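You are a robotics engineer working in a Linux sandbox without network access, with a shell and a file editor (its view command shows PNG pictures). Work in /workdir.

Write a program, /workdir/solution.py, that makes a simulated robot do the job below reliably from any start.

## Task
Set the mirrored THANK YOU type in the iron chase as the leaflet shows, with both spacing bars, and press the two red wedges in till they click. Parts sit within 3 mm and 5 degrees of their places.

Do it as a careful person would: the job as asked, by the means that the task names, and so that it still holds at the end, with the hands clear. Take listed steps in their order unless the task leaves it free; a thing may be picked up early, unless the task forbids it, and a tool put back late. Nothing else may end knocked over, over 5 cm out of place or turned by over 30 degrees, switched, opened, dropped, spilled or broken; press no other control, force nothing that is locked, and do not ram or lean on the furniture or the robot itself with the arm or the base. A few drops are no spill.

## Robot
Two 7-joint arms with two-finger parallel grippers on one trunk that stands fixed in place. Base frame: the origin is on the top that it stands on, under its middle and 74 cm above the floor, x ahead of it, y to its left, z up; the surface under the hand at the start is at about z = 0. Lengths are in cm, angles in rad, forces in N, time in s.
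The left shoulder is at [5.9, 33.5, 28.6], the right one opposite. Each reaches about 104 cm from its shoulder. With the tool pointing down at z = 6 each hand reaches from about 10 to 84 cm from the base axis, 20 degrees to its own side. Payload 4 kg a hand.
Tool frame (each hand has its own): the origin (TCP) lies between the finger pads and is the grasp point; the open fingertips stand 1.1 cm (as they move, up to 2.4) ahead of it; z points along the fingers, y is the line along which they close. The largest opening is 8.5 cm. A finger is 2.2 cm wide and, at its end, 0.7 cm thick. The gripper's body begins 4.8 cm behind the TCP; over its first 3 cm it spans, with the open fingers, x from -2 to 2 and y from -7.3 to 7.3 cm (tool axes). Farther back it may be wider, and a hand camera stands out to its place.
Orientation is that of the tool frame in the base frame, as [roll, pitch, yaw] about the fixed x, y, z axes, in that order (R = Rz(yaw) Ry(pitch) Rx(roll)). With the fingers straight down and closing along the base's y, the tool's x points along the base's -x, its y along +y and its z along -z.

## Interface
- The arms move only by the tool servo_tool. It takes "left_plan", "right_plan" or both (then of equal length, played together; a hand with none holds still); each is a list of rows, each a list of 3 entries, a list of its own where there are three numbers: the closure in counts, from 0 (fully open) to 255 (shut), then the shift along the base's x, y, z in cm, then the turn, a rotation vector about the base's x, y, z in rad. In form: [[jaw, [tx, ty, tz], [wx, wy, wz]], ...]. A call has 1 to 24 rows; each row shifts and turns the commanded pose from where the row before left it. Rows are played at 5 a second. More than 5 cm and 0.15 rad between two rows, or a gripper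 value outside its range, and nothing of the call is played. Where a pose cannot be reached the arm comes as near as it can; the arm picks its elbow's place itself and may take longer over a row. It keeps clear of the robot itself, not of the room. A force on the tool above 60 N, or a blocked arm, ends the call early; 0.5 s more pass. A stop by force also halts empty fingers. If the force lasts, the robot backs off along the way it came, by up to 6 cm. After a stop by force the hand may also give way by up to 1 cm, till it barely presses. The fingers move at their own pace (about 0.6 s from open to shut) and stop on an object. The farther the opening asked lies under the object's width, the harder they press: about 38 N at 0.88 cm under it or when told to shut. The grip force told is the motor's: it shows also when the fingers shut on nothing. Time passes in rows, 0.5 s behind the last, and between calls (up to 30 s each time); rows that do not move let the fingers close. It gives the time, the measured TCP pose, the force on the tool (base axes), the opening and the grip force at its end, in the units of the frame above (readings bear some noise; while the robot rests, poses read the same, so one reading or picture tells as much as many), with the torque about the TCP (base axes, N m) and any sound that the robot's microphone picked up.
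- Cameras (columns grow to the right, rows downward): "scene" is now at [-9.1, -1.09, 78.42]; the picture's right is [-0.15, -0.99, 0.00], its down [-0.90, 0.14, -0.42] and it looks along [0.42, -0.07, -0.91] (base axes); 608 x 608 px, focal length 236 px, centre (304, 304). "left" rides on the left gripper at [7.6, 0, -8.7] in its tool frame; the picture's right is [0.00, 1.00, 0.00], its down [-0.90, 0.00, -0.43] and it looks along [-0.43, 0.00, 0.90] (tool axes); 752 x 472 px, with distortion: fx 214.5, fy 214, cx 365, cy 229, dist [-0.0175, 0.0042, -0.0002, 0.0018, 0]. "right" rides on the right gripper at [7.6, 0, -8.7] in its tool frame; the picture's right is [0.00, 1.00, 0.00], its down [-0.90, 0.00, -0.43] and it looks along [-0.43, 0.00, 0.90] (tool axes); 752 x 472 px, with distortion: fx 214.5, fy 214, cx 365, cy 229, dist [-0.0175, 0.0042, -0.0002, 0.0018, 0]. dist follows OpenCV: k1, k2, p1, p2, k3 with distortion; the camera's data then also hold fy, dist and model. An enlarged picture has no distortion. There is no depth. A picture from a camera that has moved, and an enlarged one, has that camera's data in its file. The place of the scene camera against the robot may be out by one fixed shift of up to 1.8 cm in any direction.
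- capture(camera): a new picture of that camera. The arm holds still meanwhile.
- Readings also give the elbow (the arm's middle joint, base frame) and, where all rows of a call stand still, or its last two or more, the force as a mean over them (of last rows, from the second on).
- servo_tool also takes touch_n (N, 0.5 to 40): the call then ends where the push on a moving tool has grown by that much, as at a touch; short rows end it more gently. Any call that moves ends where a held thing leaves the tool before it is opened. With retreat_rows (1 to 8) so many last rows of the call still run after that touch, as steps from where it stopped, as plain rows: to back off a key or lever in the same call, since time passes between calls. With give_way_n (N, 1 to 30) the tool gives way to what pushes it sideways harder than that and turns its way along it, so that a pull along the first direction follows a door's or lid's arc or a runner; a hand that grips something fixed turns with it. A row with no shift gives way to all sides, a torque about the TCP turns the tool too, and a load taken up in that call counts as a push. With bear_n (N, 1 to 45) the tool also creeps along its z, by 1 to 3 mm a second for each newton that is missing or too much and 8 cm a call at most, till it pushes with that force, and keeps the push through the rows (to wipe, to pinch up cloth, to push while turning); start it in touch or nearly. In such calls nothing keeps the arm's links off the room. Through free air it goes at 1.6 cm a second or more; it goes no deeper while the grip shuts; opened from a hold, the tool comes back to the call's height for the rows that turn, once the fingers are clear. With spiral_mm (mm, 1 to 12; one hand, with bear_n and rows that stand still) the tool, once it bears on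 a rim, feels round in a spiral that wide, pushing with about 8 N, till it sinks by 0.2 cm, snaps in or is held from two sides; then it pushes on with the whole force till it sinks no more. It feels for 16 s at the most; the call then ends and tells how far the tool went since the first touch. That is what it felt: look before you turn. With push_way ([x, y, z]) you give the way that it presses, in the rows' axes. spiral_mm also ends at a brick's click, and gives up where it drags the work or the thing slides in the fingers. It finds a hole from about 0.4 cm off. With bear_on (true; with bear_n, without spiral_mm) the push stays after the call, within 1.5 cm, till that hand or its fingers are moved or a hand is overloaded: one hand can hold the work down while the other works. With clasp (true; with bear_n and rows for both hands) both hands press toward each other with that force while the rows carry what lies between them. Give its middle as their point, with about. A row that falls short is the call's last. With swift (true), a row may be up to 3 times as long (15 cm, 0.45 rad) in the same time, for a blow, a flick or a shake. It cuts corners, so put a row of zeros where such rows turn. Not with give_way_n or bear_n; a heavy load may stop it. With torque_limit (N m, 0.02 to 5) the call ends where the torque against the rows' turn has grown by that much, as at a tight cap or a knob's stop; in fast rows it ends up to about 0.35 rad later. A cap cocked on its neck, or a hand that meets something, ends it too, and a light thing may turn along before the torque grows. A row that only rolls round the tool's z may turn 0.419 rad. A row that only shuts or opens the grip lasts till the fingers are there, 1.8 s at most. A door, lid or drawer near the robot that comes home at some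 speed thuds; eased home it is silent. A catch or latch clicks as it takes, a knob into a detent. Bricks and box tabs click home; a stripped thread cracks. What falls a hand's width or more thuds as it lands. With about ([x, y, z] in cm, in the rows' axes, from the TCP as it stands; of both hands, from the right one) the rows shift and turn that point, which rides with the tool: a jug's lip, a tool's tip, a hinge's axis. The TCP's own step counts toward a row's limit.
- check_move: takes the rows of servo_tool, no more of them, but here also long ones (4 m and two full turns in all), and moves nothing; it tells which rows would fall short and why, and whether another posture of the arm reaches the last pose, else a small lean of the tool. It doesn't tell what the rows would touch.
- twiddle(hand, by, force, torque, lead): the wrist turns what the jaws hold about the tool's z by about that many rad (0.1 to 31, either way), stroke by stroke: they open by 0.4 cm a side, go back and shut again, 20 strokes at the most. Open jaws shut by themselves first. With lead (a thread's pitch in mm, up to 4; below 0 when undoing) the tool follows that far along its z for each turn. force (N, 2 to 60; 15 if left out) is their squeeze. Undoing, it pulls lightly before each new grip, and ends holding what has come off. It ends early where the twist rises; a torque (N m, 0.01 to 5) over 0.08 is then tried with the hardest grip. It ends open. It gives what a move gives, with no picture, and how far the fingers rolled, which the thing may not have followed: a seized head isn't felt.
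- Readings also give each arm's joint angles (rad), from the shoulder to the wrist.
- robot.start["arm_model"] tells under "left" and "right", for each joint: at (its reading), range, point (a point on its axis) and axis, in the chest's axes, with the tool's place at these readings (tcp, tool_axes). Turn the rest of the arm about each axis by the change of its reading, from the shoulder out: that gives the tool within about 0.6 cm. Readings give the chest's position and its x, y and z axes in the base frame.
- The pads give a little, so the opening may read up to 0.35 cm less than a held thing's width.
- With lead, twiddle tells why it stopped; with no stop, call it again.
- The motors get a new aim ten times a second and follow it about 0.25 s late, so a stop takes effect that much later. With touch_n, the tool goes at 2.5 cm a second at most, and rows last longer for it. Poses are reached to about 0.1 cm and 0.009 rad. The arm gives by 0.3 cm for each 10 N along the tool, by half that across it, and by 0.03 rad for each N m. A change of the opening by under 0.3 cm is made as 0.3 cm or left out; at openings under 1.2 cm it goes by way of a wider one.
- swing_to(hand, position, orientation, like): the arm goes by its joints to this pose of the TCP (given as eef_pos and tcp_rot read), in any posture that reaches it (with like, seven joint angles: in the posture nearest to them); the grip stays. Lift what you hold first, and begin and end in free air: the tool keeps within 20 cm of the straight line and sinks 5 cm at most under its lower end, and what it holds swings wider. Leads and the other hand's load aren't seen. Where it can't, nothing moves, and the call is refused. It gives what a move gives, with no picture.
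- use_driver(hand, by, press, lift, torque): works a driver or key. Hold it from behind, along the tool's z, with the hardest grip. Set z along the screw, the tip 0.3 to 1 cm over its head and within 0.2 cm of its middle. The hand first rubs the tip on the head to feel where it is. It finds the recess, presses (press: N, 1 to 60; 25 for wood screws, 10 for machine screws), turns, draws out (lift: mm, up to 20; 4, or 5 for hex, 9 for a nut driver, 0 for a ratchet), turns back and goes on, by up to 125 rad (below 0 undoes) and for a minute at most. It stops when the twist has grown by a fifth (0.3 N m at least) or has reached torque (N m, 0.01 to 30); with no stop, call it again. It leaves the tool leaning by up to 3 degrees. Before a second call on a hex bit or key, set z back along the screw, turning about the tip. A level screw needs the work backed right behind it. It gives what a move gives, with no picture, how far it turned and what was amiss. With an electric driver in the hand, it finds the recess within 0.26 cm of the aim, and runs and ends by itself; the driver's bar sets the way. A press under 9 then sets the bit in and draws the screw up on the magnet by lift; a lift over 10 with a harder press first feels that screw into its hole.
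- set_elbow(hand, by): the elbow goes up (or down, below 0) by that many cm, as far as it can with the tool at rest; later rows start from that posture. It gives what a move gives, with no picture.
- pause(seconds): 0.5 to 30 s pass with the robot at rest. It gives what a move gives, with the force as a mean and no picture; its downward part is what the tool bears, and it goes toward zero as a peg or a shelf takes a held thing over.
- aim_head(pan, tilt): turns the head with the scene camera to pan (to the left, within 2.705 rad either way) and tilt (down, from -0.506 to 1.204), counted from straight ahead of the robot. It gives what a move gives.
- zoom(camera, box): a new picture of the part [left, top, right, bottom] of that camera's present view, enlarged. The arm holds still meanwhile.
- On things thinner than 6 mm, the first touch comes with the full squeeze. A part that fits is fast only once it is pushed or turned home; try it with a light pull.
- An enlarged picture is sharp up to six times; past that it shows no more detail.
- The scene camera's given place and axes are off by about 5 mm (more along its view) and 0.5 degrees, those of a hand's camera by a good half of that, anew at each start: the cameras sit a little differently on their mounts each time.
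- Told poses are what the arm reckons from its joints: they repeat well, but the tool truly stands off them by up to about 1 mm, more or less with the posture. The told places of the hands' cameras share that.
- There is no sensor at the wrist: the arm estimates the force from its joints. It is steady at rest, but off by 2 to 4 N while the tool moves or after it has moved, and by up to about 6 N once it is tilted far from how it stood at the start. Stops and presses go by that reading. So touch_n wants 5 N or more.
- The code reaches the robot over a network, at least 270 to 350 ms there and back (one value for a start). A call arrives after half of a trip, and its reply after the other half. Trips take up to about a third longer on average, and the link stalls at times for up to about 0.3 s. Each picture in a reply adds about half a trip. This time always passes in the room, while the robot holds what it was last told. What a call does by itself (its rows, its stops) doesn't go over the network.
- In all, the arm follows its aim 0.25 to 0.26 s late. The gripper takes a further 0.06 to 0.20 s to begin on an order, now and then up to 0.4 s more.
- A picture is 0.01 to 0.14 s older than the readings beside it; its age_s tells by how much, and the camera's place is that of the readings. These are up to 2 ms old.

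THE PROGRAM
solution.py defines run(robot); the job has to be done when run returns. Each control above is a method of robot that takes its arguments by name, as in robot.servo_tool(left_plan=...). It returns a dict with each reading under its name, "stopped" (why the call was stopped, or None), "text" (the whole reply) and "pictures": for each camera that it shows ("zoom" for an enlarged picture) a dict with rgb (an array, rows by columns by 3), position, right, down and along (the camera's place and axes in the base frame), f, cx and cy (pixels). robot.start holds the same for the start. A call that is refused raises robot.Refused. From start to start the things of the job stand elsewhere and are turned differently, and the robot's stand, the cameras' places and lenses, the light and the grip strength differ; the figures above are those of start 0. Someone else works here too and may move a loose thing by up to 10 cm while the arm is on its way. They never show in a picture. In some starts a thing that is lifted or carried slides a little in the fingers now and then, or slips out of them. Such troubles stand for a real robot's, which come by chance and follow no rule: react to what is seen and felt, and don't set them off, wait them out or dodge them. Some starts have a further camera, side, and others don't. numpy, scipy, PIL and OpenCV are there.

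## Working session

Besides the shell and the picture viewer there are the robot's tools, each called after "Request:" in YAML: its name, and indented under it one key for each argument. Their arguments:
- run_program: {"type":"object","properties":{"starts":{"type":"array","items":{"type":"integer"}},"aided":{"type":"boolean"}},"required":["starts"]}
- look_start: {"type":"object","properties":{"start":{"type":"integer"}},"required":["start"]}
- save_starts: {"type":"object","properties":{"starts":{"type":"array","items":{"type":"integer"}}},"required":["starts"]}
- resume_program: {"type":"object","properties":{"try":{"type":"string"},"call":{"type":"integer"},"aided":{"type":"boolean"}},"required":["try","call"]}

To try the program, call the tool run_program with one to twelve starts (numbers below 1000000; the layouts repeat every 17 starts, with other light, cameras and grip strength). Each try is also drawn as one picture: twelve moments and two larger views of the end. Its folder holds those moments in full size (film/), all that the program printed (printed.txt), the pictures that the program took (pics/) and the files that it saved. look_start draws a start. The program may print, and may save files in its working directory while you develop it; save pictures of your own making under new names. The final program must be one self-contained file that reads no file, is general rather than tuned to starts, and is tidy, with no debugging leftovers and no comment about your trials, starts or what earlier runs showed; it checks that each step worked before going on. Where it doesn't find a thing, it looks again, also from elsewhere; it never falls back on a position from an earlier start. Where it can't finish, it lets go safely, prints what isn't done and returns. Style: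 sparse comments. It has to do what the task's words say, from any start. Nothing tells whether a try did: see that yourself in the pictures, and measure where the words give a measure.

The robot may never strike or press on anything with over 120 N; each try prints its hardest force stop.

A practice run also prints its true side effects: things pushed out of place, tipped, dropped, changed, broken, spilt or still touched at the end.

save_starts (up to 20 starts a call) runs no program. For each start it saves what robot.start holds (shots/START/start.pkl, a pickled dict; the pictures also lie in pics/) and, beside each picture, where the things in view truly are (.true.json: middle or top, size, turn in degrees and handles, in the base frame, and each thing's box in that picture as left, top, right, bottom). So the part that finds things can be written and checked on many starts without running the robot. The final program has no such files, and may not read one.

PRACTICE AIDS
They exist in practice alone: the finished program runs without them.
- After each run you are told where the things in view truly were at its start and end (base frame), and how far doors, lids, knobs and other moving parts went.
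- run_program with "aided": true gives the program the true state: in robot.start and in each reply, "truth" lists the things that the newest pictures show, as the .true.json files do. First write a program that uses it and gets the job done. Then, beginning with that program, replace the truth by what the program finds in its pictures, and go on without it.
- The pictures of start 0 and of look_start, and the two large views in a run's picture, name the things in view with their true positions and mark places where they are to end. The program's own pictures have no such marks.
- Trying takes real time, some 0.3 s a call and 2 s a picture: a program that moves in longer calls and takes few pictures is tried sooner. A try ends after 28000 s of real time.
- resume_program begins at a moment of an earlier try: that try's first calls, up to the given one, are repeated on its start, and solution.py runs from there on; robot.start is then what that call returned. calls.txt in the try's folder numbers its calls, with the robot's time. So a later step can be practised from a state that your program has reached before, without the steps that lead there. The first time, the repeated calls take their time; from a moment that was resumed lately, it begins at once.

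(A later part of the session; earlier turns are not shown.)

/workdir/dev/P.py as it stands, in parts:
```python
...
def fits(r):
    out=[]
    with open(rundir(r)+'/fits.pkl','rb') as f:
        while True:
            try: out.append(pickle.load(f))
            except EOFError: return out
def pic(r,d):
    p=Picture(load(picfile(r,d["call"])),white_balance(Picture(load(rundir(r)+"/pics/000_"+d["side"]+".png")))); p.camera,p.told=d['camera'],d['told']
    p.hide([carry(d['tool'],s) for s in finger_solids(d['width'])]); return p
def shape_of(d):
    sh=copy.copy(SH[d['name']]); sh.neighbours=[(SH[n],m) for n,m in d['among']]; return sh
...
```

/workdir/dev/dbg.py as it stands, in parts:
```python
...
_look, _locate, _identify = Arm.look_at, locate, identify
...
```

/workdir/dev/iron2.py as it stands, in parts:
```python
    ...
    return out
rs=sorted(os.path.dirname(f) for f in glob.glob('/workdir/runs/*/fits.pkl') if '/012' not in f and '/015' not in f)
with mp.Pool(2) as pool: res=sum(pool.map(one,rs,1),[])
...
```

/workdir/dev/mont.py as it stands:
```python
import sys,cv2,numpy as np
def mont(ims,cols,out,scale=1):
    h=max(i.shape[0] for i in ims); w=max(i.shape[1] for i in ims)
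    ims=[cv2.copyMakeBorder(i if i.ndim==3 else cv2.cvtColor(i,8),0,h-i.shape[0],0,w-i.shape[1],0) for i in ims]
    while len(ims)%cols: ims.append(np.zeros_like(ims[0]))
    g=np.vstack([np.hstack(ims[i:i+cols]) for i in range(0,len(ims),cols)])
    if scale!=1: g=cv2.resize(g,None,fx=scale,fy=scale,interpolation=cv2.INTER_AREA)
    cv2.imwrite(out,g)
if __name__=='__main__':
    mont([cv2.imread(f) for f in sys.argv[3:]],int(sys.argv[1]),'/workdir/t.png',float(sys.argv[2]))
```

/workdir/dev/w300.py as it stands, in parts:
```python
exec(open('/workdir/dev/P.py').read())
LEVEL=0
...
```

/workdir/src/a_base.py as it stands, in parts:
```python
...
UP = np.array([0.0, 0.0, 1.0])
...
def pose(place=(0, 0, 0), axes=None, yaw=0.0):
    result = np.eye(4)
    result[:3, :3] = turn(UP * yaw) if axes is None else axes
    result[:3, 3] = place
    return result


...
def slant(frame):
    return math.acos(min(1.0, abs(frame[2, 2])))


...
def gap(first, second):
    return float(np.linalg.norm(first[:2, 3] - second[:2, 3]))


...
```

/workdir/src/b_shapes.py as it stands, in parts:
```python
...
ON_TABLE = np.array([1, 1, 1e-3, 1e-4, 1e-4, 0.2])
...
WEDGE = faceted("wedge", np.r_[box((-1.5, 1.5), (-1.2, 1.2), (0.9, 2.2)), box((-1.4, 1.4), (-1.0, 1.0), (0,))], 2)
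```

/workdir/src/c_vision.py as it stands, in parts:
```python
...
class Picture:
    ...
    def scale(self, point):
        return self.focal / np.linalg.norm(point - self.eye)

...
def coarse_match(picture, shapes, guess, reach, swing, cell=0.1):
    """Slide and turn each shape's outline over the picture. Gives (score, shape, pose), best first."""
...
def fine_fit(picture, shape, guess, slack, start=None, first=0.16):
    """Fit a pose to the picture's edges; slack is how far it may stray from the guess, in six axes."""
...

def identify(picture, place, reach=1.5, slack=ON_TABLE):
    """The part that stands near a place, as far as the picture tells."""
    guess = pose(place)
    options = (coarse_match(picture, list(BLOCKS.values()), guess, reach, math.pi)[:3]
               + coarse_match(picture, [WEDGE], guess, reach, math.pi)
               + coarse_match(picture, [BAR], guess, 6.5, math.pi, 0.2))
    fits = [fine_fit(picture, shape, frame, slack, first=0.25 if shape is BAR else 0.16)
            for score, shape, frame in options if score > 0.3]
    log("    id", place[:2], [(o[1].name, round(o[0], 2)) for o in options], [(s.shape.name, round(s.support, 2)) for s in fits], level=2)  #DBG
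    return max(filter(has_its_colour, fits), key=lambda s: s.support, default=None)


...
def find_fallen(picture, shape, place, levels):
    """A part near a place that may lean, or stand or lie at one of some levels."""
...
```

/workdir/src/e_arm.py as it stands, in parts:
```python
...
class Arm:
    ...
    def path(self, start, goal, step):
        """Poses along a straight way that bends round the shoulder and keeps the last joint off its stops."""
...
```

View /workdir/t.png

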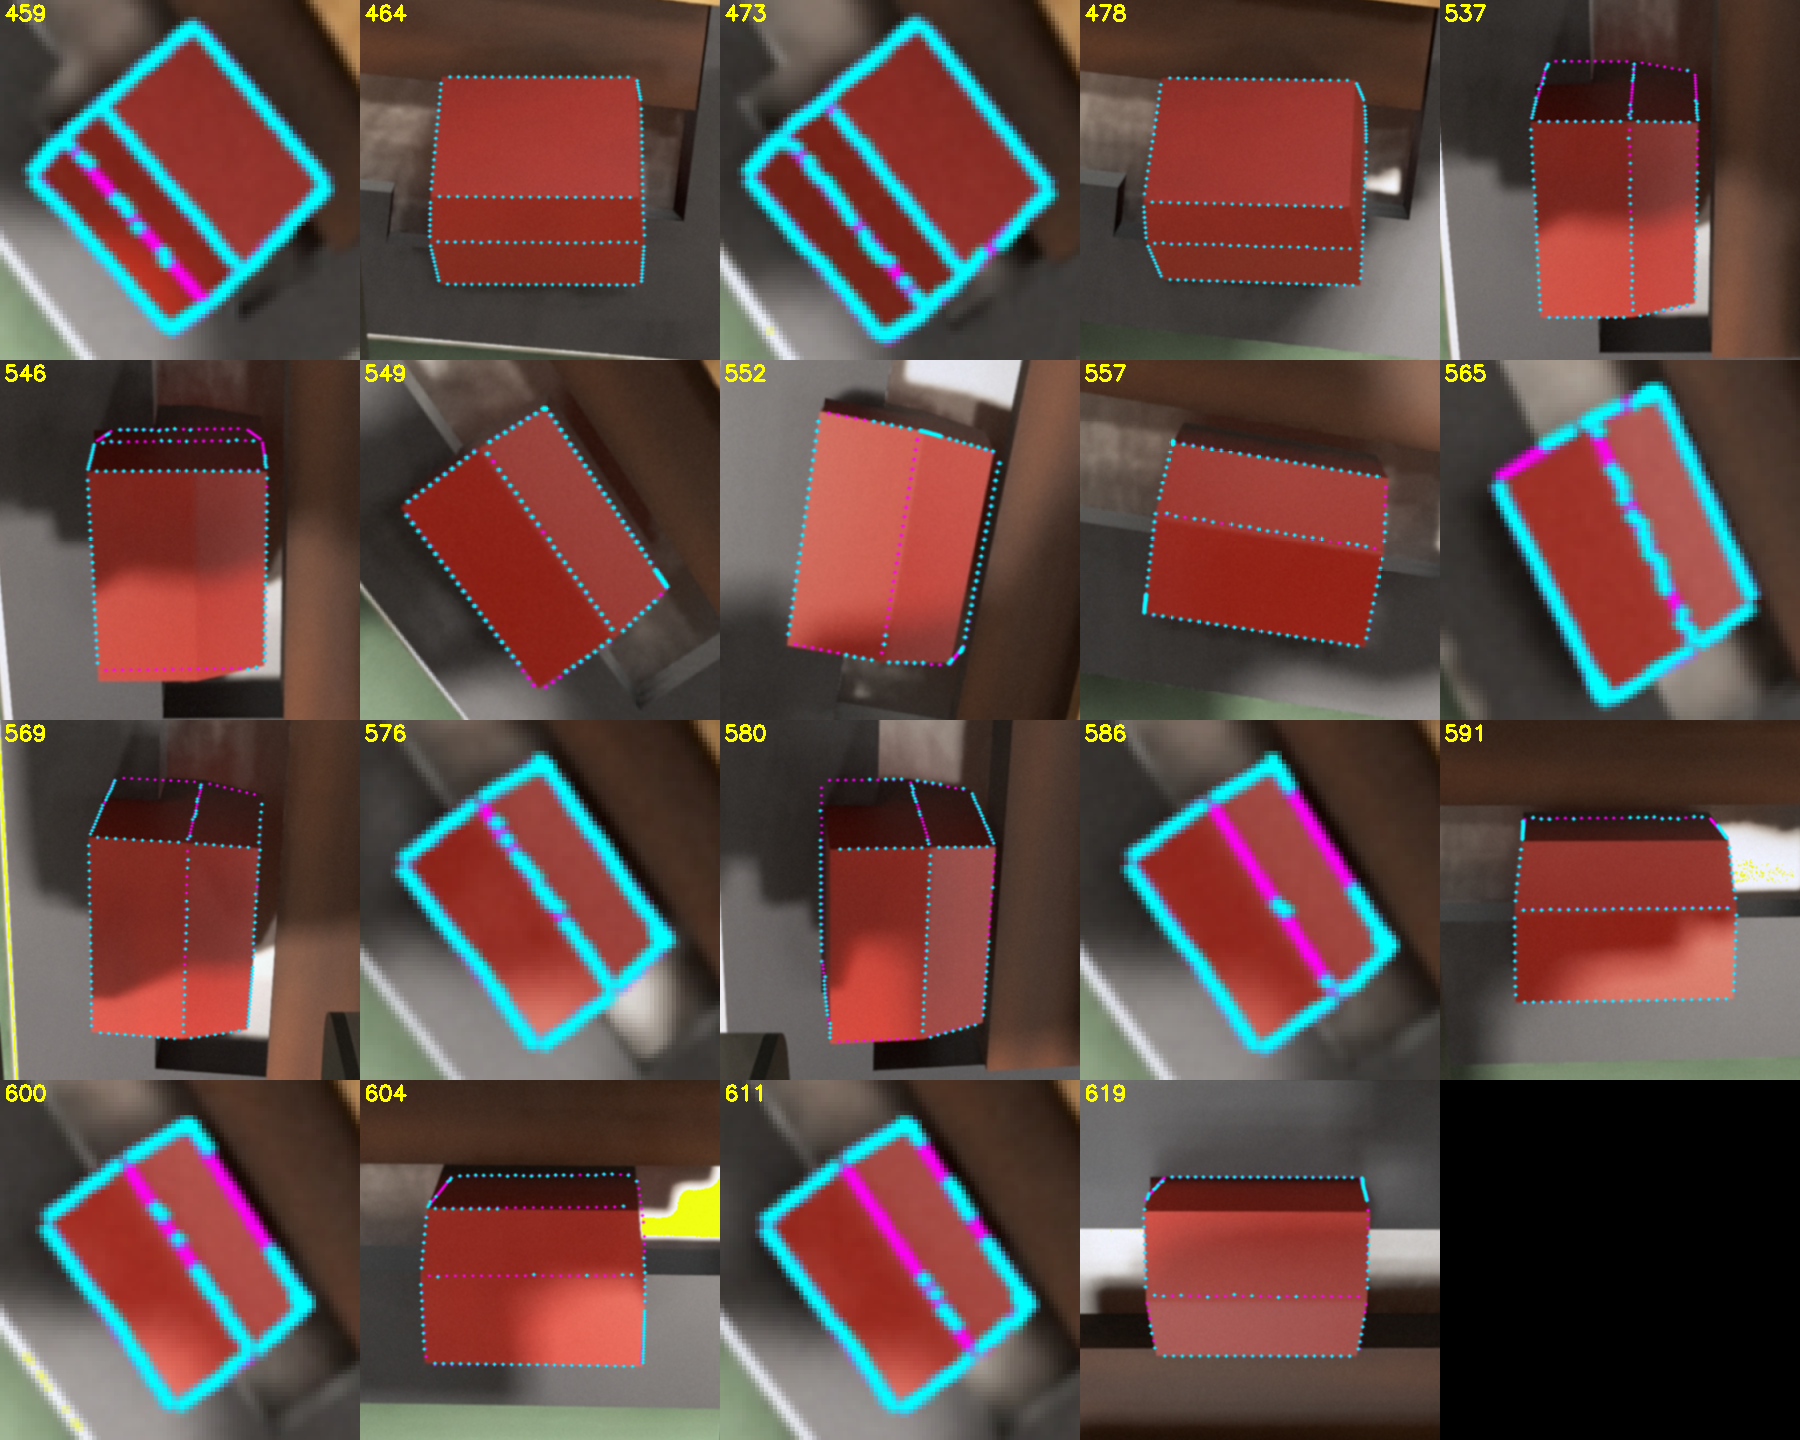

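```bash
cd /workdir/dev; cat > w3.py <<'E'
exec(open('/workdir/dev/P.py').read())
LEVEL=0
import multiprocessing as mp
cv2.setNumThreads(1)
names=[WEDGE]+WEDGE.tumbled
def one(r):
    out=[]
    for d in fits(r):
        if d['name']!='wedge': continue
        try: p=pic(r,d)
        except Exception: continue
        sc=p.scale(d['pose'][:3,3]); dist=np.linalg.norm(p.eye-d['pose'][:3,3])
        if d['kind']=='identify':
            slack=d['kw'].get('slack',ON_TABLE)
            F={names.index(sh):fine_fit(p,sh,fr,slack) for s_,sh,fr in coarse_match(p,names,pose(d['guess']),1.5,math.pi)}
            row=[round(F[k].support,2) for k in range(4)]
            fal=None
            if row[0]<0.9:
                s=find_fallen(p,WEDGE,d['pose'][:3,3]+UP*2.2,(0,)); fal=s and (names.index(s.shape),round(s.support,2),round(slant(s.pose),2),round(s.pose[2,3],2))
            out.append(('id',r[-12:],d['call'],round(dist),round(d['support'],2),row,round(gap(F[0].pose,d['pose']),2),fal))
        else:
            s=_locate(p,shape_of(d),d['guess'],*d['args'],**d['kw'])
            out.append(('loc',r[-12:],d['call'],d['args'][0],round(d['support'],2),round(s.support,2),round(np.linalg.norm((s.pose-d['pose'])[:3,3]),2),len(d['among'])))
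    return out
rs=sorted(os.path.dirname(f) for f in glob.glob('/workdir/runs/*/fits.pkl') if any(k in f for k in('/020','/025','/039')))
with mp.Pool(2) as pool: res=sum(pool.map(one,rs,1),[])
pickle.dump(res,open('/tmp/w3.pkl','wb'))
I=[x for x in res if x[0]=='id']; L=[x for x in res if x[0]=='loc']
for nm,S in (('far',[x for x in I if x[3]>22]),('close',[x for x in I if x[3]<=22])):
    print(nm,len(S),'old',np.percentile([x[4] for x in S],[0,5,25,50]),'new',np.percentile([x[5][0] for x in S],[0,5,25,50]),'margin',np.percentile([x[5][0]-max(x[5][1:]) for x in S],[0,2,5,25,50]))
for x in I:
    if x[5][0]-max(x[5][1:])<0.03 or (x[7] and x[7][0]) or x[5][0]<0.75: print(x)
for nm,S in (('hand',[x for x in L if x[3]==0.8 and not x[7]]),('seat',[x for x in L if x[3]==0.8 and x[7]]),('slot',[x for x in L if x[3]==1.4])):
    print(nm,len(S),'old',np.percentile([x[4] for x in S],[0,5,25,50]),'new',np.percentile([x[5] for x in S],[0,5,25,50]),'shift',np.percentile([x[6] for x in S],[50,90,100]))
for x in L:
    if x[5]<x[4]-0.12 or x[6]>0.15: print(x)
E
time OMP_NUM_THREADS=1 python3 w3.py | sed 's/np.float64//g' | cut -c1-200
```

```text
far 286 old [0.13 0.22 0.29 0.4 ] new [0.14 0.22 0.3  0.36] margin [-0.33 -0.2  -0.17 -0.09 -0.03]
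close 83 old [0.75 0.87 1.   1.  ] new [0.82 0.88 0.99 1.  ] margin [0.32 0.34 0.35 0.44 0.49]
('id', '/020_start38', 14, 37, 0.24, [0.3, 0.4, 0.24, 0.28], 0.25, (1, 0.41, 0.09, (-0.26)))
('id', '/020_start38', 14, 40, 0.27, [0.29, 0.3, 0.26, 0.3], 0.06, (1, 0.42, 0.24, (0.19)))
('id', '/020_start38', 20, 41, 0.37, [0.31, 0.25, 0.29, 0.35], 0.25, (2, 0.62, 0.71, (3.91)))
('id', '/020_start38', 22, 39, 0.34, [0.34, 0.34, 0.22, 0.33], 0.15, (2, 0.57, 0.62, (0.89)))
('id', '/020_start39', 8, 55, 0.53, [0.32, 0.39, 0.27, 0.29], 0.52, (1, 0.45, 0.39, (0.88)))
('id', '/020_start39', 8, 55, 0.57, [0.41, 0.38, 0.38, 0.37], 1.13, (0, 0.44, 0.03, (0.61)))
('id', '/020_start39', 17, 35, 0.25, [0.33, 0.32, 0.37, 0.35], 0.17, (2, 0.54, 0.3, (1.39)))
('id', '/020_start39', 17, 38, 0.24, [0.33, 0.32, 0.35, 0.28], 0.06, (1, 0.4, 0.0, (-0.0)))
('id', '/020_start39', 17, 39, 0.28, [0.27, 0.31, 0.4, 0.44], 0.16, (2, 0.59, 0.34, (2.36)))
('id', '/020_start39', 18, 42, 0.29, [0.2, 0.23, 0.37, 0.24], 0.09, (3, 0.51, 0.65, (0.53)))
('id', '/020_start39', 19, 43, 0.2, [0.14, 0.3, 0.33, 0.21], 0.1, (1, 0.34, 0.35, (1.17)))
('id', '/020_start39', 194, 25, 0.5, [0.45, 0.38, 0.28, 0.4], 0.0, (0, 0.62, 0.25, (1.44)))
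('id', '/020_start41', 13, 46, 0.3, [0.35, 0.38, 0.27, 0.29], 0.44, None)
('id', '/020_start41', 13, 43, 0.26, [0.34, 0.4, 0.19, 0.32], 0.5, (1, 0.54, 0.37, (2.52)))
('id', '/020_start41', 17, 51, 0.31, [0.25, 0.33, 0.34, 0.3], 0.08, (2, 0.39, 0.05, (0.14)))
('id', '/020_start41', 17, 48, 0.29, [0.32, 0.31, 0.39, 0.26], 1.76, (2, 0.37, 0.0, (-0.0)))
('id', '/020_start42', 13, 42, 0.27, [0.33, 0.36, 0.42, 0.35], 0.4, (2, 0.57, 0.33, (2.43)))
('id', '/020_start42', 13, 41, 0.3, [0.4, 0.33, 0.55, 0.32], 0.69, (2, 0.52, 0.0, (-0.0)))
('id', '/020_start42', 14, 43, 0.43, [0.32, 0.39, 0.47, 0.35], 0.16, (0, 0.56, 0.36, (0.15)))
('id', '/020_start44', 5, 56, 0.47, [0.46, 0.26, 0.28, 0.37], 3.13, (1, 0.47, 0.29, (0.52)))
('id', '/020_start44', 16, 45, 0.31, [0.34, 0.45, 0.31, 0.42], 0.12, (1, 0.48, 0.14, (0.82)))
('id', '/020_start44', 16, 47, 0.37, [0.36, 0.38, 0.37, 0.35], 0.92, (1, 0.52, 0.28, (2.16)))
('id', '/020_start44', 18, 49, 0.42, [0.39, 0.4, 0.4, 0.5], 0.35, (2, 0.56, 0.29, (2.34)))
('id', '/020_start45', 13, 40, 0.24, [0.27, 0.33, 0.33, 0.33], 0.72, (1, 0.46, 0.11, (2.17)))
('id', '/020_start45', 14, 47, 0.43, [0.38, 0.38, 0.36, 0.35], 1.12, (2, 0.49, 0.37, (0.39)))
('id', '/020_start49', 3, 60, 0.41, [0.32, 0.33, 0.33, 0.27], 0.53, (1, 0.36, 0.0, (0.0)))
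('id', '/020_start49', 6, 54, 0.31, [0.27, 0.27, 0.25, 0.15], 0.11, (3, 0.62, 0.34, (3.52)))
('id', '/020_start49', 15, 45, 0.25, [0.31, 0.41, 0.41, 0.37], 0.44, (1, 0.47, 0.12, (0.29)))
('id', '/020_start49', 15, 46, 0.32, [0.35, 0.39, 0.27, 0.29], 0.75, (0, 0.51, 0.23, (1.94)))
('id', '/020_start49', 15, 42, 0.42, [0.66, 0.37, 0.25, 0.4], 1.93, (2, 0.6, 0.33, (1.42)))
('id', '/020_start49', 16, 42, 0.46, [0.37, 0.3, 0.35, 0.35], 0.07, (2, 0.63, 0.0, (-0.0)))
('id', '/020_start51', 16, 35, 0.25, [0.3, 0.37, 0.37, 0.32], 0.72, (1, 0.46, 0.38, (0.63)))
('id', '/020_start51', 16, 39, 0.41, [0.35, 0.34, 0.37, 0.39], 0.45, (3, 0.57, 0.65, (0.93)))
('id', '/020_start51', 19, 42, 0.44, [0.28, 0.37, 0.38, 0.25], 0.17, (2, 0.39, 0.03, (1.28)))
('id', '/020_start51', 22, 43, 0.22, [0.18, 0.29, 0.28, 0.22], 0.08, (1, 0.35, 0.34, (1.07)))
('id', '/020_start51', 24, 38, 0.48, [0.45, 0.32, 0.3, 0.35], 0.05, (2, 0.43, 0.41, (2.13)))
('id', '/020_start52', 4, 35, 0.25, [0.41, 0.35, 0.28, 0.28], 0.14, (0, 0.41, 0.0, (-0.0)))
('id', '/020_start52', 23, 44, 0.34, [0.38, 0.46, 0.25, 0.33], 0.41, (1, 0.46, 0.06, (-0.32)))
('id', '/020_start52', 23, 47, 0.37, [0.36, 0.45, 0.35, 0.41], 0.03, (3, 0.57, 0.38, (0.89)))
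('id', '/020_start52', 25, 51, 0.38, [0.43, 0.43, 0.35, 0.39], 0.42, (1, 0.5, 0.23, (0.16)))
('id', '/020_start52', 25, 50, 0.39, [0.29, 0.41, 0.37, 0.31], 0.35, (1, 0.42, 0.0, (0.0)))
('id', '/020_start52', 44, 66, 0.38, [0.35, 0.41, 0.34, 0.29], 0.13, (1, 0.36, 0.66, (1.76)))
('id', '/020_start53', 12, 40, 0.25, [0.38, 0.41, 0.42, 0.37], 0.74, (1, 0.47, 0.0, (-0.0)))
('id', '/020_start53', 14, 48, 0.29, [0.21, 0.37, 0.37, 0.27], 0.26, (1, 0.5, 0.65, (0.74)))
('id', '/020_start53', 14, 46, 0.4, [0.35, 0.39, 0.27, 0.27], 0.06, (2, 0.44, 0.03, (0.69)))
('id', '/020_start53', 47, 59, 0.38, [0.29, 0.52, 0.46, 0.53], 1.04, (1, 0.42, 0.08, (3.52)))
('id', '/020_start53', 52, 69, 0.36, [0.35, 0.3, 0.38, 0.33], 0.09, (0, 0.4, 0.0, (0.0)))
('id', '/020_start53', 53, 48, 0.54, [0.55, 0.37, 0.45, 0.43], 1.95, (3, 0.65, 0.55, (0.94)))
('id', '/020_start53', 57, 53, 0.37, [0.35, 0.4, 0.44, 0.32], 0.25, (3, 0.48, 0.34, (0.61)))
('id', '/020_start53', 57, 55, 0.31, [0.39, 0.37, 0.48, 0.29], 0.21, (2, 0.51, 0.33, (1.01)))
('id', '/020_start53', 57, 48, 0.35, [0.24, 0.29, 0.32, 0.27], 0.49, (2, 0.49, 0.07, (-0.2)))
('id', '/020_start53', 60, 54, 0.37, [0.4, 0.4, 0.39, 0.38], 0.2, (3, 0.47, 0.07, (1.13)))
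('id', '/020_start53', 71, 43, 0.43, [0.43, 0.33, 0.47, 0.39], 0.14, (2, 0.56, 0.16, (3.29)))
('id', '/020_start53', 71, 43, 0.58, [0.53, 0.46, 0.4, 0.56], 0.01, (2, 0.67, 0.32, (2.09)))
('id', '/020_start53', 299, 61, 0.66, [0.58, 0.46, 0.5, 0.45], 0.01, (1, 0.44, 0.37, (1.97)))
('id', '/020_start53', 331, 61, 0.63, [0.58, 0.56, 0.49, 0.48], 0.02, (3, 0.53, 0.72, (4.64)))
('id', '/020_start53', 382, 61, 0.58, [0.53, 0.57, 0.46, 0.47], 0.03, (1, 0.43, 0.37, (2.1)))
('id', '/020_start53', 383, 68, 0.34, [0.3, 0.27, 0.34, 0.35], 0.62, (0, 0.48, 0.34, (1.0)))
('id', '/020_start53', 394, 60, 0.43, [0.47, 0.44, 0.46, 0.59], 0.96, (2, 0.62, 0.81, (3.86)))
('id', '/020_start53', 394, 65, 0.29, [0.38, 0.35, 0.31, 0.28], 0.14, (0, 0.48, 0.3, (0.45)))
('id', '/020_start53', 402, 56, 0.46, [0.3, 0.29, 0.46, 0.39], 0.08, (2, 0.53, 0.36, (1.05)))
('id', '/020_start53', 412, 49, 0.36, [0.33, 0.42, 0.35, 0.37], 0.17, (2, 0.55, 0.32, (3.79)))
('id', '/020_start53', 412, 46, 0.29, [0.35, 0.45, 0.43, 0.32], 0.32, (2, 0.61, 0.43, (3.32)))
('id', '/020_start53', 412, 44, 0.57, [0.47, 0.5, 0.44, 0.54], 0.0, (1, 0.7, 0.31, (1.49)))
('id', '/020_start53', 434, 68, 0.31, [0.31, 0.33, 0.3, 0.32], 0.21, (0, 0.47, 0.34, (0.52)))
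('id', '/020_start53', 435, 61, 0.47, [0.38, 0.44, 0.2, 0.3], 0.25, (1, 0.4, 0.35, (2.29)))
('id', '/020_start54', 5, 70, 0.59, [0.45, 0.28, 0.35, 0.22], 0.5, (0, 0.4, 0.71, (1.41)))
('id', '/020_start54', 13, 39, 0.25, [0.25, 0.26, 0.28, 0.29], 0.25, (2, 0.45, 0.35, (2.49)))
('id', '/020_start54', 13, 38, 0.25, [0.28, 0.37, 0.35, 0.33], 0.28, (1, 0.39, 0.0, (0.0)))
('id', '/020_start54', 13, 41, 0.33, [0.28, 0.29, 0.28, 0.32], 0.66, (1, 0.39, 0.01, (1.06)))
('id', '/020_start54', 14, 46, 0.41, [0.39, 0.35, 0.38, 0.32], 0.12, (0, 0.42, 0.0, (-0.0)))
('id', '/020_start54', 14, 44, 0.29, [0.23, 0.35, 0.37, 0.29], 0.12, (2, 0.48, 0.39, (0.42)))
('id', '/020_start55', 7, 46, 0.75, [0.86, 0.6, 0.29, 0.66], 0.19, (1, 0.91, 0.19, (0.98)))
('id', '/020_start55', 8, 66, 0.45, [0.33, 0.4, 0.38, 0.41], 0.86, (1, 0.44, 0.0, (0.0)))
('id', '/020_start55', 8, 68, 0.46, [0.33, 0.4, 0.32, 0.42], 0.2, (2, 0.55, 0.36, (0.4)))
('id', '/020_start55', 23, 42, 0.51, [0.43, 0.34, 0.29, 0.37], 0.01, (0, 0.45, 0.24, (2.82)))
('id', '/025_start42', 13, 42, 0.33, [0.29, 0.39, 0.49, 0.4], 0.37, (2, 0.58, 0.31, (2.58)))
('id', '/025_start42', 13, 41, 0.24, [0.35, 0.3, 0.54, 0.28], 0.69, (2, 0.51, 0.0, (0.0)))
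('id', '/025_start53', 12, 40, 0.32, [0.42, 0.44, 0.4, 0.4], 0.77, (2, 0.58, 0.32, (-0.04)))
('id', '/025_start53', 14, 48, 0.26, [0.24, 0.31, 0.34, 0.28], 0.03, (2, 0.56, 0.72, (2.5)))
('id', '/025_start53', 35, 67, 0.48, [0.38, 0.42, 0.38, 0.39], 0.42, (0, 0.58, 0.69, (0.88)))
('id', '/025_start53', 50, 59, 0.44, [0.47, 0.56, 0.5, 0.59], 1.09, (2, 0.57, 0.75, (3.46)))
('id', '/025_start53', 54, 69, 0.3, [0.33, 0.37, 0.36, 0.28], 0.12, (1, 0.46, 0.35, (0.41)))
('id', '/025_start53', 54, 64, 0.34, [0.39, 0.24, 0.35, 0.36], 0.57, (1, 0.44, 0.03, (0.37)))
('id', '/025_start53', 55, 50, 0.52, [0.26, 0.27, 0.36, 0.42], 2.36, (1, 0.66, 0.41, (2.91)))
('id', '/025_start53', 59, 53, 0.49, [0.42, 0.43, 0.35, 0.35], 0.56, (1, 0.59, 0.28, (2.92)))
('id', '/025_start53', 59, 48, 0.4, [0.32, 0.38, 0.33, 0.35], 0.26, (2, 0.59, 0.34, (1.78)))
('id', '/025_start56', 10, 60, 0.33, [0.32, 0.39, 0.37, 0.3], 0.71, (3, 0.42, 0.37, (0.58)))
('id', '/025_start56', 10, 65, 0.37, [0.33, 0.31, 0.37, 0.29], 0.11, (1, 0.43, 0.04, (1.53)))
('id', '/025_start56', 10, 68, 0.46, [0.47, 0.29, 0.26, 0.3], 0.16, (3, 0.43, 0.32, (0.31)))
('id', '/025_start56', 21, 40, 0.26, [0.36, 0.4, 0.31, 0.34], 0.2, (1, 0.47, 0.04, (1.51)))
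('id', '/025_start56', 21, 40, 0.22, [0.21, 0.35, 0.26, 0.21], 0.68, (1, 0.53, 0.34, (2.2)))
('id', '/025_start56', 24, 42, 0.42, [0.33, 0.36, 0.38, 0.35], 0.06, (2, 0.57, 0.35, (2.48)))
('id', '/025_start56', 24, 42, 0.41, [0.25, 0.45, 0.39, 0.38], 1.98, (1, 0.43, 0.24, (0.62)))
('id', '/025_start56', 55, 67, 0.36, [0.28, 0.27, 0.36, 0.36], 0.87, (3, 0.46, 0.39, (1.34)))
('id', '/025_start56', 55, 61, 0.54, [0.35, 0.38, 0.39, 0.33], 0.1, (2, 0.55, 0.36, (0.69)))
('id', '/025_start57', 14, 42, 0.25, [0.23, 0.32, 0.3, 0.24], 0.59, (2, 0.5, 0.36, (1.04)))
('id', '/025_start57', 14, 41, 0.23, [0.24, 0.41, 0.27, 0.22], 0.33, (1, 0.43, 0.05, (0.69)))
('id', '/025_start57', 14, 43, 0.17, [0.29, 0.37, 0.29, 0.24], 0.44, (0, 0.43, 0.1, (1.06)))
('id', '/025_start57', 20, 44, 0.56, [0.47, 0.4, 0.28, 0.5], 0.27, (0, 0.56, 0.08, (2.03)))
('id', '/025_start57', 20, 50, 0.4, [0.28, 0.39, 0.34, 0.29], 0.02, (3, 0.38, 0.0, (0.0)))
('id', '/025_start57', 21, 48, 0.34, [0.22, 0.33, 0.36, 0.29], 0.41, (2, 0.53, 0.69, (1.66)))
('id', '/025_start58', 5, 66, 0.29, [0.34, 0.35, 0.3, 0.36], 1.07, (0, 0.38, 0.06, (0.77)))
('id', '/025_start58', 9, 68, 0.38, [0.26, 0.35, 0.33, 0.35], 0.81, (0, 0.42, 0.36, (0.63)))
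('id', '/025_start58', 9, 70, 0.36, [0.34, 0.32, 0.34, 0.39], 0.48, (3, 0.6, 0.67, (0.72)))
('id', '/025_start58', 16, 31, 0.22, [0.2, 0.39, 0.35, 0.28], 0.3, (2, 0.52, 0.32, (3.14)))
('id', '/025_start58', 16, 34, 0.23, [0.35, 0.37, 0.23, 0.3], 0.56, (0, 0.41, 0.06, (1.25)))
('id', '/025_start58', 16, 31, 0.33, [0.35, 0.43, 0.4, 0.35], 0.17, (1, 0.57, 0.39, (1.53)))
('id', '/025_start58', 18, 36, 0.49, [0.45, 0.52, 0.46, 0.35], 0.12, (3, 0.55, 0.08, (0.89)))
('id', '/025_start58', 21, 37, 0.23, [0.31, 0.34, 0.34, 0.26], 0.68, (3, 0.39, 0.0, (0.0)))
('id', '/025_start59', 14, 37, 0.35, [0.33, 0.37, 0.41, 0.29], 0.41, (1, 0.48, 0.25, (2.71)))
('id', '/025_start59', 15, 37, 0.31, [0.29, 0.33, 0.36, 0.29], 0.5, (2, 0.47, 0.32, (3.66)))
('id', '/025_start59', 15, 37, 0.26, [0.21, 0.4, 0.54, 0.2], 0.6, (2, 0.56, 0.0, (0.0)))
('id', '/025_start60', 16, 39, 0.23, [0.33, 0.28, 0.52, 0.32], 0.19, (2, 0.52, 0.02, (0.19)))
('id', '/025_start61', 4, 61, 0.49, [0.36, 0.36, 0.35, 0.39], 0.54, (0, 0.41, 0.08, (0.63)))
('id', '/025_start61', 4, 60, 0.43, [0.33, 0.33, 0.38, 0.41], 0.87, (3, 0.47, 0.07, (-0.16)))
('id', '/025_start61', 15, 38, 0.31, [0.32, 0.43, 0.54, 0.36], 0.41, (2, 0.46, 0.0, (0.0)))
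('id', '/025_start61', 16, 40, 0.24, [0.28, 0.44, 0.39, 0.32], 0.15, (1, 0.43, 0.0, (0.0)))
('id', '/025_start61', 16, 39, 0.28, [0.34, 0.39, 0.31, 0.35], 0.25, (1, 0.49, 0.08, (-0.18)))
('id', '/025_start61', 20, 42, 0.4, [0.35, 0.33, 0.4, 0.33], 0.57, (3, 0.46, 0.0, (-0.0)))
('id', '/025_start61', 21, 44, 0.32, [0.29, 0.35, 0.4, 0.32], 0.37, (1, 0.35, 0.0, (-0.0)))
('id', '/025_start62', 13, 61, 0.2, [0.16, 0.18, 0.14, 0.11], 0.1, (1, 0.46, 0.13, (2.79)))
('id', '/025_start62', 17, 36, 0.23, [0.22, 0.4, 0.34, 0.29], 0.22, (2, 0.52, 0.38, (0.42)))
('id', '/025_start62', 17, 40, 0.37, [0.3, 0.3, 0.33, 0.35], 0.64, (2, 0.58, 0.67, (1.16)))
('id', '/025_start62', 17, 36, 0.28, [0.31, 0.4, 0.32, 0.34], 0.01, (1, 0.44, 0.22, (1.59)))
('id', '/025_start62', 19, 45, 0.29, [0.24, 0.28, 0.26, 0.26], 0.38, (1, 0.4, 0.03, (1.53)))
('id', '/025_start62', 19, 42, 0.2, [0.27, 0.31, 0.35, 0.27], 0.66, (2, 0.34, 0.03, (0.82)))
('id', '/025_start62', 22, 39, 0.61, [0.51, 0.45, 0.29, 0.36], 1.06, (2, 0.53, 0.73, (3.29)))
('id', '/025_start63', 8, 66, 0.49, [0.35, 0.39, 0.39, 0.35], 0.63, (1, 0.52, 0.27, (0.74)))
('id', '/025_start63', 8, 72, 0.41, [0.42, 0.37, 0.37, 0.29], 0.17, (0, 0.53, 0.29, (0.56)))
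('id', '/025_start63', 8, 72, 0.41, [0.29, 0.32, 0.35, 0.42], 0.04, (1, 0.58, 0.11, (1.19)))
('id', '/025_start63', 15, 46, 0.36, [0.33, 0.35, 0.35, 0.36], 0.03, (0, 0.52, 0.36, (0.86)))
('id', '/025_start63', 15, 48, 0.3, [0.41, 0.33, 0.38, 0.31], 1.02, (1, 0.53, 0.35, (1.49)))
('id', '/025_start63', 17, 50, 0.32, [0.3, 0.47, 0.4, 0.42], 0.43, (1, 0.5, 0.08, (0.59)))
('id', '/025_start63', 17, 49, 0.4, [0.24, 0.35, 0.37, 0.33], 0.3, (2, 0.61, 0.68, (0.59)))
('id', '/025_start64', 7, 58, 0.56, [0.43, 0.4, 0.27, 0.35], 0.15, (0, 0.4, 0.0, (-0.0)))
('id', '/025_start64', 11, 57, 0.22, [0.23, 0.27, 0.23, 0.17], 0.59, (1, 0.32, 0.05, (0.64)))
('id', '/025_start64', 18, 36, 0.2, [0.27, 0.28, 0.2, 0.29], 0.4, (1, 0.42, 0.37, (1.73)))
('id', '/025_start64', 18, 35, 0.22, [0.23, 0.29, 0.28, 0.24], 0.08, (1, 0.35, 0.02, (1.8)))
('id', '/025_start64', 18, 38, 0.22, [0.24, 0.27, 0.15, 0.27], 0.38, (1, 0.35, 0.08, (1.38)))
('id', '/025_start64', 22, 37, 0.16, [0.21, 0.31, 0.19, 0.21], 0.89, (1, 0.31, 0.15, (1.62)))
('id', '/025_start64', 58, 68, 0.41, [0.36, 0.37, 0.33, 0.29], 0.54, (1, 0.45, 0.06, (1.58)))
('id', '/025_start64', 58, 61, 0.47, [0.32, 0.33, 0.4, 0.32], 1.19, (0, 0.49, 0.26, (0.71)))
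('id', '/025_start64', 58, 66, 0.32, [0.34, 0.39, 0.37, 0.36], 0.2, (1, 0.45, 0.1, (1.51)))
('id', '/025_start64', 58, 67, 0.39, [0.26, 0.32, 0.32, 0.42], 0.09, (3, 0.43, 0.03, (0.42)))
('id', '/025_start65', 16, 42, 0.28, [0.31, 0.34, 0.33, 0.36], 0.41, (2, 0.55, 0.32, (0.74)))
('id', '/025_start65', 16, 41, 0.28, [0.33, 0.39, 0.54, 0.32], 0.14, (2, 0.5, 0.0, (0.0)))
('id', '/025_start65', 192, 28, 0.21, [0.27, 0.36, 0.23, 0.32], 0.4, (1, 0.48, 0.04, (0.34)))
('id', '/025_start65', 192, 29, 0.46, [0.42, 0.34, 0.31, 0.37], 0.49, (0, 0.52, 0.14, (1.35)))
('id', '/025_start65', 193, 31, 0.39, [0.26, 0.31, 0.32, 0.2], 0.03, (1, 0.54, 0.59, (1.26)))
('id', '039_start105', 5, 70, 0.32, [0.43, 0.41, 0.33, 0.25], 0.53, (0, 0.47, 0.09, (0.77)))
('id', '039_start105', 12, 36, 0.29, [0.25, 0.42, 0.36, 0.3], 0.21, (1, 0.43, 0.0, (-0.0)))
('id', '039_start105', 12, 36, 0.24, [0.32, 0.4, 0.36, 0.33], 0.39, (2, 0.52, 0.39, (2.91)))
('id', '039_start105', 12, 39, 0.33, [0.33, 0.39, 0.35, 0.31], 0.57, (2, 0.6, 0.35, (1.27)))
('id', '039_start105', 13, 44, 0.38, [0.32, 0.36, 0.4, 0.37], 0.42, (2, 0.5, 0.38, (0.48)))
('id', '039_start105', 13, 41, 0.41, [0.28, 0.36, 0.31, 0.32], 0.61, (1, 0.38, 0.0, (0.0)))
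('id', '039_start130', 7, 73, 0.23, [0.32, 0.31, 0.34, 0.24], 0.15, (1, 0.39, 0.04, (0.59)))
('id', '039_start130', 7, 72, 0.47, [0.38, 0.4, 0.38, 0.36], 0.52, (3, 0.46, 0.14, (0.92)))
('id', '039_start130', 14, 42, 0.3, [0.25, 0.31, 0.25, 0.17], 0.45, (2, 0.39, 0.33, (3.66)))
('id', '039_start130', 14, 43, 0.28, [0.26, 0.36, 0.27, 0.22], 0.54, (2, 0.55, 0.32, (-0.03)))
('id', '039_start130', 15, 49, 0.41, [0.4, 0.37, 0.39, 0.37], 0.02, (0, 0.59, 0.56, (1.15)))
('id', '039_start130', 21, 46, 0.41, [0.55, 0.53, 0.45, 0.48], 0.9, (0, 0.56, 0.0, (-0.0)))
('id', '039_start148', 14, 45, 0.28, [0.3, 0.35, 0.25, 0.26], 0.95, (1, 0.39, 0.05, (-0.1)))
('id', '039_start148', 14, 42, 0.26, [0.37, 0.4, 0.4, 0.33], 0.85, (1, 0.49, 0.35, (2.2)))
('id', '039_start148', 14, 44, 0.25, [0.33, 0.35, 0.39, 0.35], 0.41, (1, 0.44, 0.16, (0.26)))
('id', '039_start148', 16, 47, 0.36, [0.22, 0.3, 0.39, 0.28], 0.37, (2, 0.43, 0.36, (0.08)))
('id', '039_start156', 13, 44, 0.22, [0.33, 0.39, 0.35, 0.29], 0.3, (0, 0.34, 0.0, (0.0)))
('id', '039_start156', 13, 44, 0.38, [0.42, 0.39, 0.41, 0.41], 0.71, (1, 0.6, 0.34, (2.23)))
('id', '039_start156', 15, 51, 0.44, [0.48, 0.41, 0.47, 0.43], 2.19, (1, 0.58, 0.69, (5.07)))
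('id', '039_start156', 17, 50, 0.38, [0.24, 0.31, 0.32, 0.34], 0.1, (0, 0.46, 0.37, (0.47)))
('id', '039_start156', 34, 67, 0.76, [0.4, 0.53, 0.28, 0.48], 0.87, (3, 0.56, 0.03, (1.71)))
('id', '039_start156', 35, 50, 0.7, [0.49, 0.43, 0.26, 0.43], 0.03, (3, 0.58, 0.58, (2.34)))
('id', '039_start156', 415, 26, 0.5, [0.41, 0.31, 0.38, 0.32], 0.0, (2, 0.49, 0.13, (1.89)))
('id', '039_start159', 14, 40, 0.22, [0.29, 0.4, 0.33, 0.28], 0.1, (2, 0.54, 0.38, (2.41)))
('id', '039_start159', 14, 38, 0.29, [0.38, 0.39, 0.36, 0.36], 0.52, (2, 0.52, 0.34, (1.1)))
('id', '039_start159', 14, 40, 0.25, [0.34, 0.38, 0.42, 0.33], 0.28, (1, 0.41, 0.0, (0.0)))
('id', '039_start159', 19, 47, 0.33, [0.25, 0.36, 0.39, 0.32], 0.02, (2, 0.44, 0.03, (0.25)))
('id', '039_start159', 19, 49, 0.34, [0.35, 0.32, 0.38, 0.31], 0.21, (2, 0.45, 0.05, (1.28)))
('id', '039_start249', 16, 40, 0.28, [0.28, 0.4, 0.3, 0.26], 0.66, (2, 0.57, 0.39, (1.15)))
('id', '039_start249', 16, 37, 0.28, [0.26, 0.33, 0.31, 0.3], 0.16, (1, 0.47, 0.3, (1.75)))
('id', '039_start249', 17, 43, 0.24, [0.2, 0.31, 0.33, 0.25], 0.27, (0, 0.5, 0.7, (2.58)))
('id', '039_start263', 15, 36, 0.31, [0.39, 0.39, 0.27, 0.37], 0.23, (2, 0.52, 0.31, (1.68)))
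('id', '039_start263', 15, 35, 0.26, [0.18, 0.39, 0.37, 0.3], 0.37, (2, 0.44, 0.02, (0.8)))
('id', '039_start263', 15, 35, 0.22, [0.26, 0.37, 0.52, 0.25], 0.2, (2, 0.49, 0.0, (-0.0)))
('id', '039_start263', 17, 39, 0.19, [0.27, 0.32, 0.36, 0.37], 0.24, (2, 0.5, 0.37, (1.61)))
('id', '039_start264', 4, 54, 0.39, [0.22, 0.36, 0.34, 0.23], 0.62, (1, 0.52, 0.7, (1.45)))
('id', '039_start264', 5, 59, 0.22, [0.39, 0.36, 0.33, 0.22], 0.17, (1, 0.5, 0.4, (1.71)))
('id', '039_start264', 5, 59, 0.23, [0.29, 0.39, 0.35, 0.24], 0.31, (1, 0.45, 0.06, (0.99)))
('id', '039_start264', 5, 64, 0.49, [0.33, 0.35, 0.24, 0.28], 0.47, (3, 0.42, 0.02, (0.54)))
('id', '039_start264', 8, 57, 0.49, [0.31, 0.24, 0.37, 0.35], 0.19, (2, 0.37, 0.0, (-0.0)))
('id', '039_start264', 9, 69, 0.31, [0.27, 0.18, 0.2, 0.18], 0.16, (1, 0.46, 0.27, (-0.05)))
('id', '039_start264', 15, 34, 0.23, [0.23, 0.24, 0.38, 0.22], 0.54, (2, 0.51, 0.34, (0.21)))
('id', '039_start264', 15, 34, 0.13, [0.32, 0.36, 0.48, 0.23], 0.44, (1, 0.44, 0.03, (2.13)))
('id', '039_start276', 7, 69, 0.38, [0.27, 0.42, 0.25, 0.31], 0.5, (1, 0.44, 0.02, (1.42)))
('id', '039_start276', 7, 64, 0.32, [0.38, 0.38, 0.31, 0.25], 0.52, (0, 0.41, 0.1, (0.99)))
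('id', '039_start276', 7, 69, 0.41, [0.33, 0.21, 0.31, 0.34], 0.22, (1, 0.42, 0.0, (0.0)))
('id', '039_start276', 11, 57, 0.48, [0.43, 0.31, 0.26, 0.37], 0.17, (1, 0.48, 0.26, (1.29)))
('id', '039_start276', 14, 67, 0.43, [0.27, 0.33, 0.3, 0.31], 0.77, (0, 0.58, 0.73, (1.68)))
('id', '039_start276', 17, 44, 0.4, [0.32, 0.48, 0.36, 0.39], 0.73, (1, 0.49, 0.0, (-0.0)))
('id', '039_start276', 17, 48, 0.38, [0.39, 0.38, 0.35, 0.23], 0.09, (0, 0.59, 0.78, (3.79)))
('id', '039_start277', 6, 64, 0.49, [0.56, 0.55, 0.42, 0.5], 0.62, (1, 0.57, 0.08, (1.65)))
('id', '039_start277', 7, 69, 0.39, [0.41, 0.45, 0.33, 0.35], 0.48, (0, 0.5, 0.07, (1.41)))
('id', '039_start277', 7, 69, 0.36, [0.42, 0.22, 0.36, 0.41], 0.12, (3, 0.54, 0.35, (1.87)))
('id', 's/039_start4', 16, 48, 0.4, [0.32, 0.42, 0.31, 0.3], 0.2, (1, 0.48, 0.0, (0.0)))
('id', 's/039_start4', 16, 45, 0.36, [0.37, 0.3, 0.31, 0.34], 0.31, (0, 0.4, 0.0, (-0.0)))
('id', 's/039_start4', 16, 47, 0.33, [0.33, 0.4, 0.3, 0.36], 0.44, (1, 0.44, 0.1, (0.76)))
('id', 's/039_start4', 16, 50, 0.4, [0.5, 0.51, 0.5, 0.49], 2.41, (2, 0.63, 0.75, (1.29)))
('id', '/039_start71', 14, 34, 0.31, [0.35, 0.43, 0.27, 0.38], 0.51, (2, 0.55, 0.36, (1.41)))
('id', '/039_start71', 15, 39, 0.33, [0.27, 0.37, 0.39, 0.3], 0.08, (0, 0.48, 0.36, (0.48)))
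('id', '/039_start71', 19, 39, 0.28, [0.37, 0.41, 0.25, 0.3], 0.19, (1, 0.48, 0.32, (0.1)))
('id', '/039_start71', 42, 69, 0.74, [0.39, 0.45, 0.27, 0.43], 0.97, (1, 0.45, 0.0, (0.0)))
hand 182 old [0.37 0.58 0.87 0.87] new [0.33 0.7  0.97 1.  ] shift [0.02 0.05 0.7 ]
seat 152 old [0.29 0.48 0.59 0.81] new [0.48 0.64 0.7  0.75] shift [0.02 0.77 1.41]
slot 144 old [0.62 0.82 0.91 0.97] new [0.61 0.81 0.91 0.95] shift [0.   0.01 0.19]
('loc', '/020_start39', 490, 0.8, 0.78, 0.75, (0.88), 13)
('loc', '/020_start39', 516, 0.8, 0.8, 0.73, (0.23), 14)
('loc', '/020_start41', 464, 0.8, 0.85, 0.7, (1.18), 14)
('loc', '/020_start42', 490, 0.8, 0.81, 0.68, (0.32), 14)
('loc', '/020_start42', 500, 1.4, 0.83, 0.63, (0.18), 14)
('loc', '/020_start42', 503, 1.4, 0.83, 0.7, (0.0), 14)
('loc', '/020_start44', 479, 0.8, 0.73, 0.72, (0.21), 13)
('loc', '/020_start44', 504, 0.8, 0.84, 0.73, (1.13), 14)
('loc', '/020_start45', 463, 0.8, 0.58, 0.67, (0.3), 14)
('loc', '/020_start51', 456, 0.8, 0.89, 0.75, (0.01), 13)
('loc', '/020_start51', 456, 0.8, 0.89, 0.75, (0.0), 13)
('loc', '/020_start51', 482, 0.8, 0.89, 0.74, (0.01), 14)
('loc', '/020_start51', 482, 0.8, 0.89, 0.76, (0.23), 14)
('loc', '/020_start52', 401, 0.8, 0.87, 0.74, (0.0), 14)
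('loc', '/020_start52', 401, 0.8, 0.89, 0.75, (0.0), 14)
('loc', '/020_start53', 662, 0.8, 0.71, 0.72, (0.48), 13)
('loc', '/020_start54', 370, 0.8, 0.8, 0.69, (1.41), 13)
('loc', '/020_start54', 398, 0.8, 0.7, 0.74, (0.92), 14)
('loc', '/025_start53', 476, 0.8, 0.72, 0.69, (0.52), 13)
('loc', '/025_start53', 498, 0.8, 1.0, 0.99, (0.27), 0)
('loc', '/025_start56', 453, 0.8, 0.84, 0.71, (0.94), 13)
('loc', '/025_start56', 478, 0.8, 0.79, 0.72, (0.22), 14)
('loc', '/025_start57', 481, 0.8, 0.89, 0.75, (0.0), 13)
('loc', '/025_start57', 481, 0.8, 0.89, 0.82, (0.17), 13)
('loc', '/025_start59', 522, 0.8, 0.62, 0.66, (0.77), 14)
('loc', '/025_start59', 531, 0.8, 0.61, 0.73, (0.75), 14)
('loc', '/025_start59', 540, 0.8, 0.62, 0.72, (0.81), 14)
('loc', '/025_start60', 433, 0.8, 0.89, 0.93, (0.27), 13)
('loc', '/025_start60', 494, 0.8, 0.89, 0.76, (0.02), 14)
('loc', '/025_start60', 494, 0.8, 0.89, 0.77, (0.17), 14)
('loc', '/025_start61', 430, 0.8, 0.68, 0.69, (0.51), 13)
('loc', '/025_start61', 456, 0.8, 0.82, 0.69, (1.4), 14)
('loc', '/025_start61', 466, 1.4, 0.76, 0.61, (0.19), 14)
('loc', '/025_start62', 432, 0.8, 0.6, 0.75, (0.42), 14)
('loc', '/025_start64', 479, 0.8, 0.89, 0.75, (0.0), 14)
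('loc', '/025_start64', 479, 0.8, 0.89, 0.75, (0.0), 14)
('loc', '/025_start65', 532, 0.8, 0.57, 0.65, (0.2), 13)
('loc', '039_start105', 385, 0.8, 0.77, 0.87, (1.09), 13)
('loc', '039_start105', 414, 0.8, 0.56, 0.69, (0.19), 14)
('loc', '039_start130', 434, 0.8, 0.66, 0.75, (1.12), 14)
('loc', '039_start156', 379, 0.8, 0.82, 0.74, (0.68), 13)
('loc', '039_start156', 450, 0.8, 0.89, 0.75, (0.0), 14)
('loc', '039_start156', 450, 0.8, 0.89, 0.75, (0.0), 14)
('loc', '039_start159', 498, 0.8, 0.79, 0.77, (1.36), 13)
('loc', '039_start159', 524, 0.8, 0.89, 0.75, (0.0), 14)
('loc', '039_start159', 524, 0.8, 0.88, 0.8, (1.41), 14)
('loc', '039_start249', 398, 0.8, 0.89, 0.75, (0.0), 13)
('loc', '039_start249', 398, 0.8, 0.89, 0.75, (0.0), 13)
('loc', '039_start249', 426, 0.8, 0.64, 0.72, (0.58), 14)
('loc', '039_start264', 402, 0.8, 0.89, 0.92, (0.34), 13)
('loc', '039_start276', 508, 0.8, 0.88, 0.91, (0.31), 14)
('loc', '039_start277', 409, 0.8, 0.88, 0.81, (1.39), 13)
('loc', '039_start277', 435, 0.8, 0.87, 0.81, (0.86), 14)
('loc', 's/039_start4', 490, 0.8, 0.74, 0.81, (0.7), 0)
('loc', 's/039_start4', 514, 0.8, 0.89, 0.75, (0.0), 14)
('loc', 's/039_start4', 514, 0.8, 0.89, 0.75, (0.0), 14)
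('loc', '/039_start71', 384, 0.8, 0.79, 0.69, (1.27), 13)
('loc', '/039_start71', 413, 0.8, 0.56, 0.73, (0.28), 14)
real	3m54.728s
user	7m36.143s
sys	0m3.467s
```

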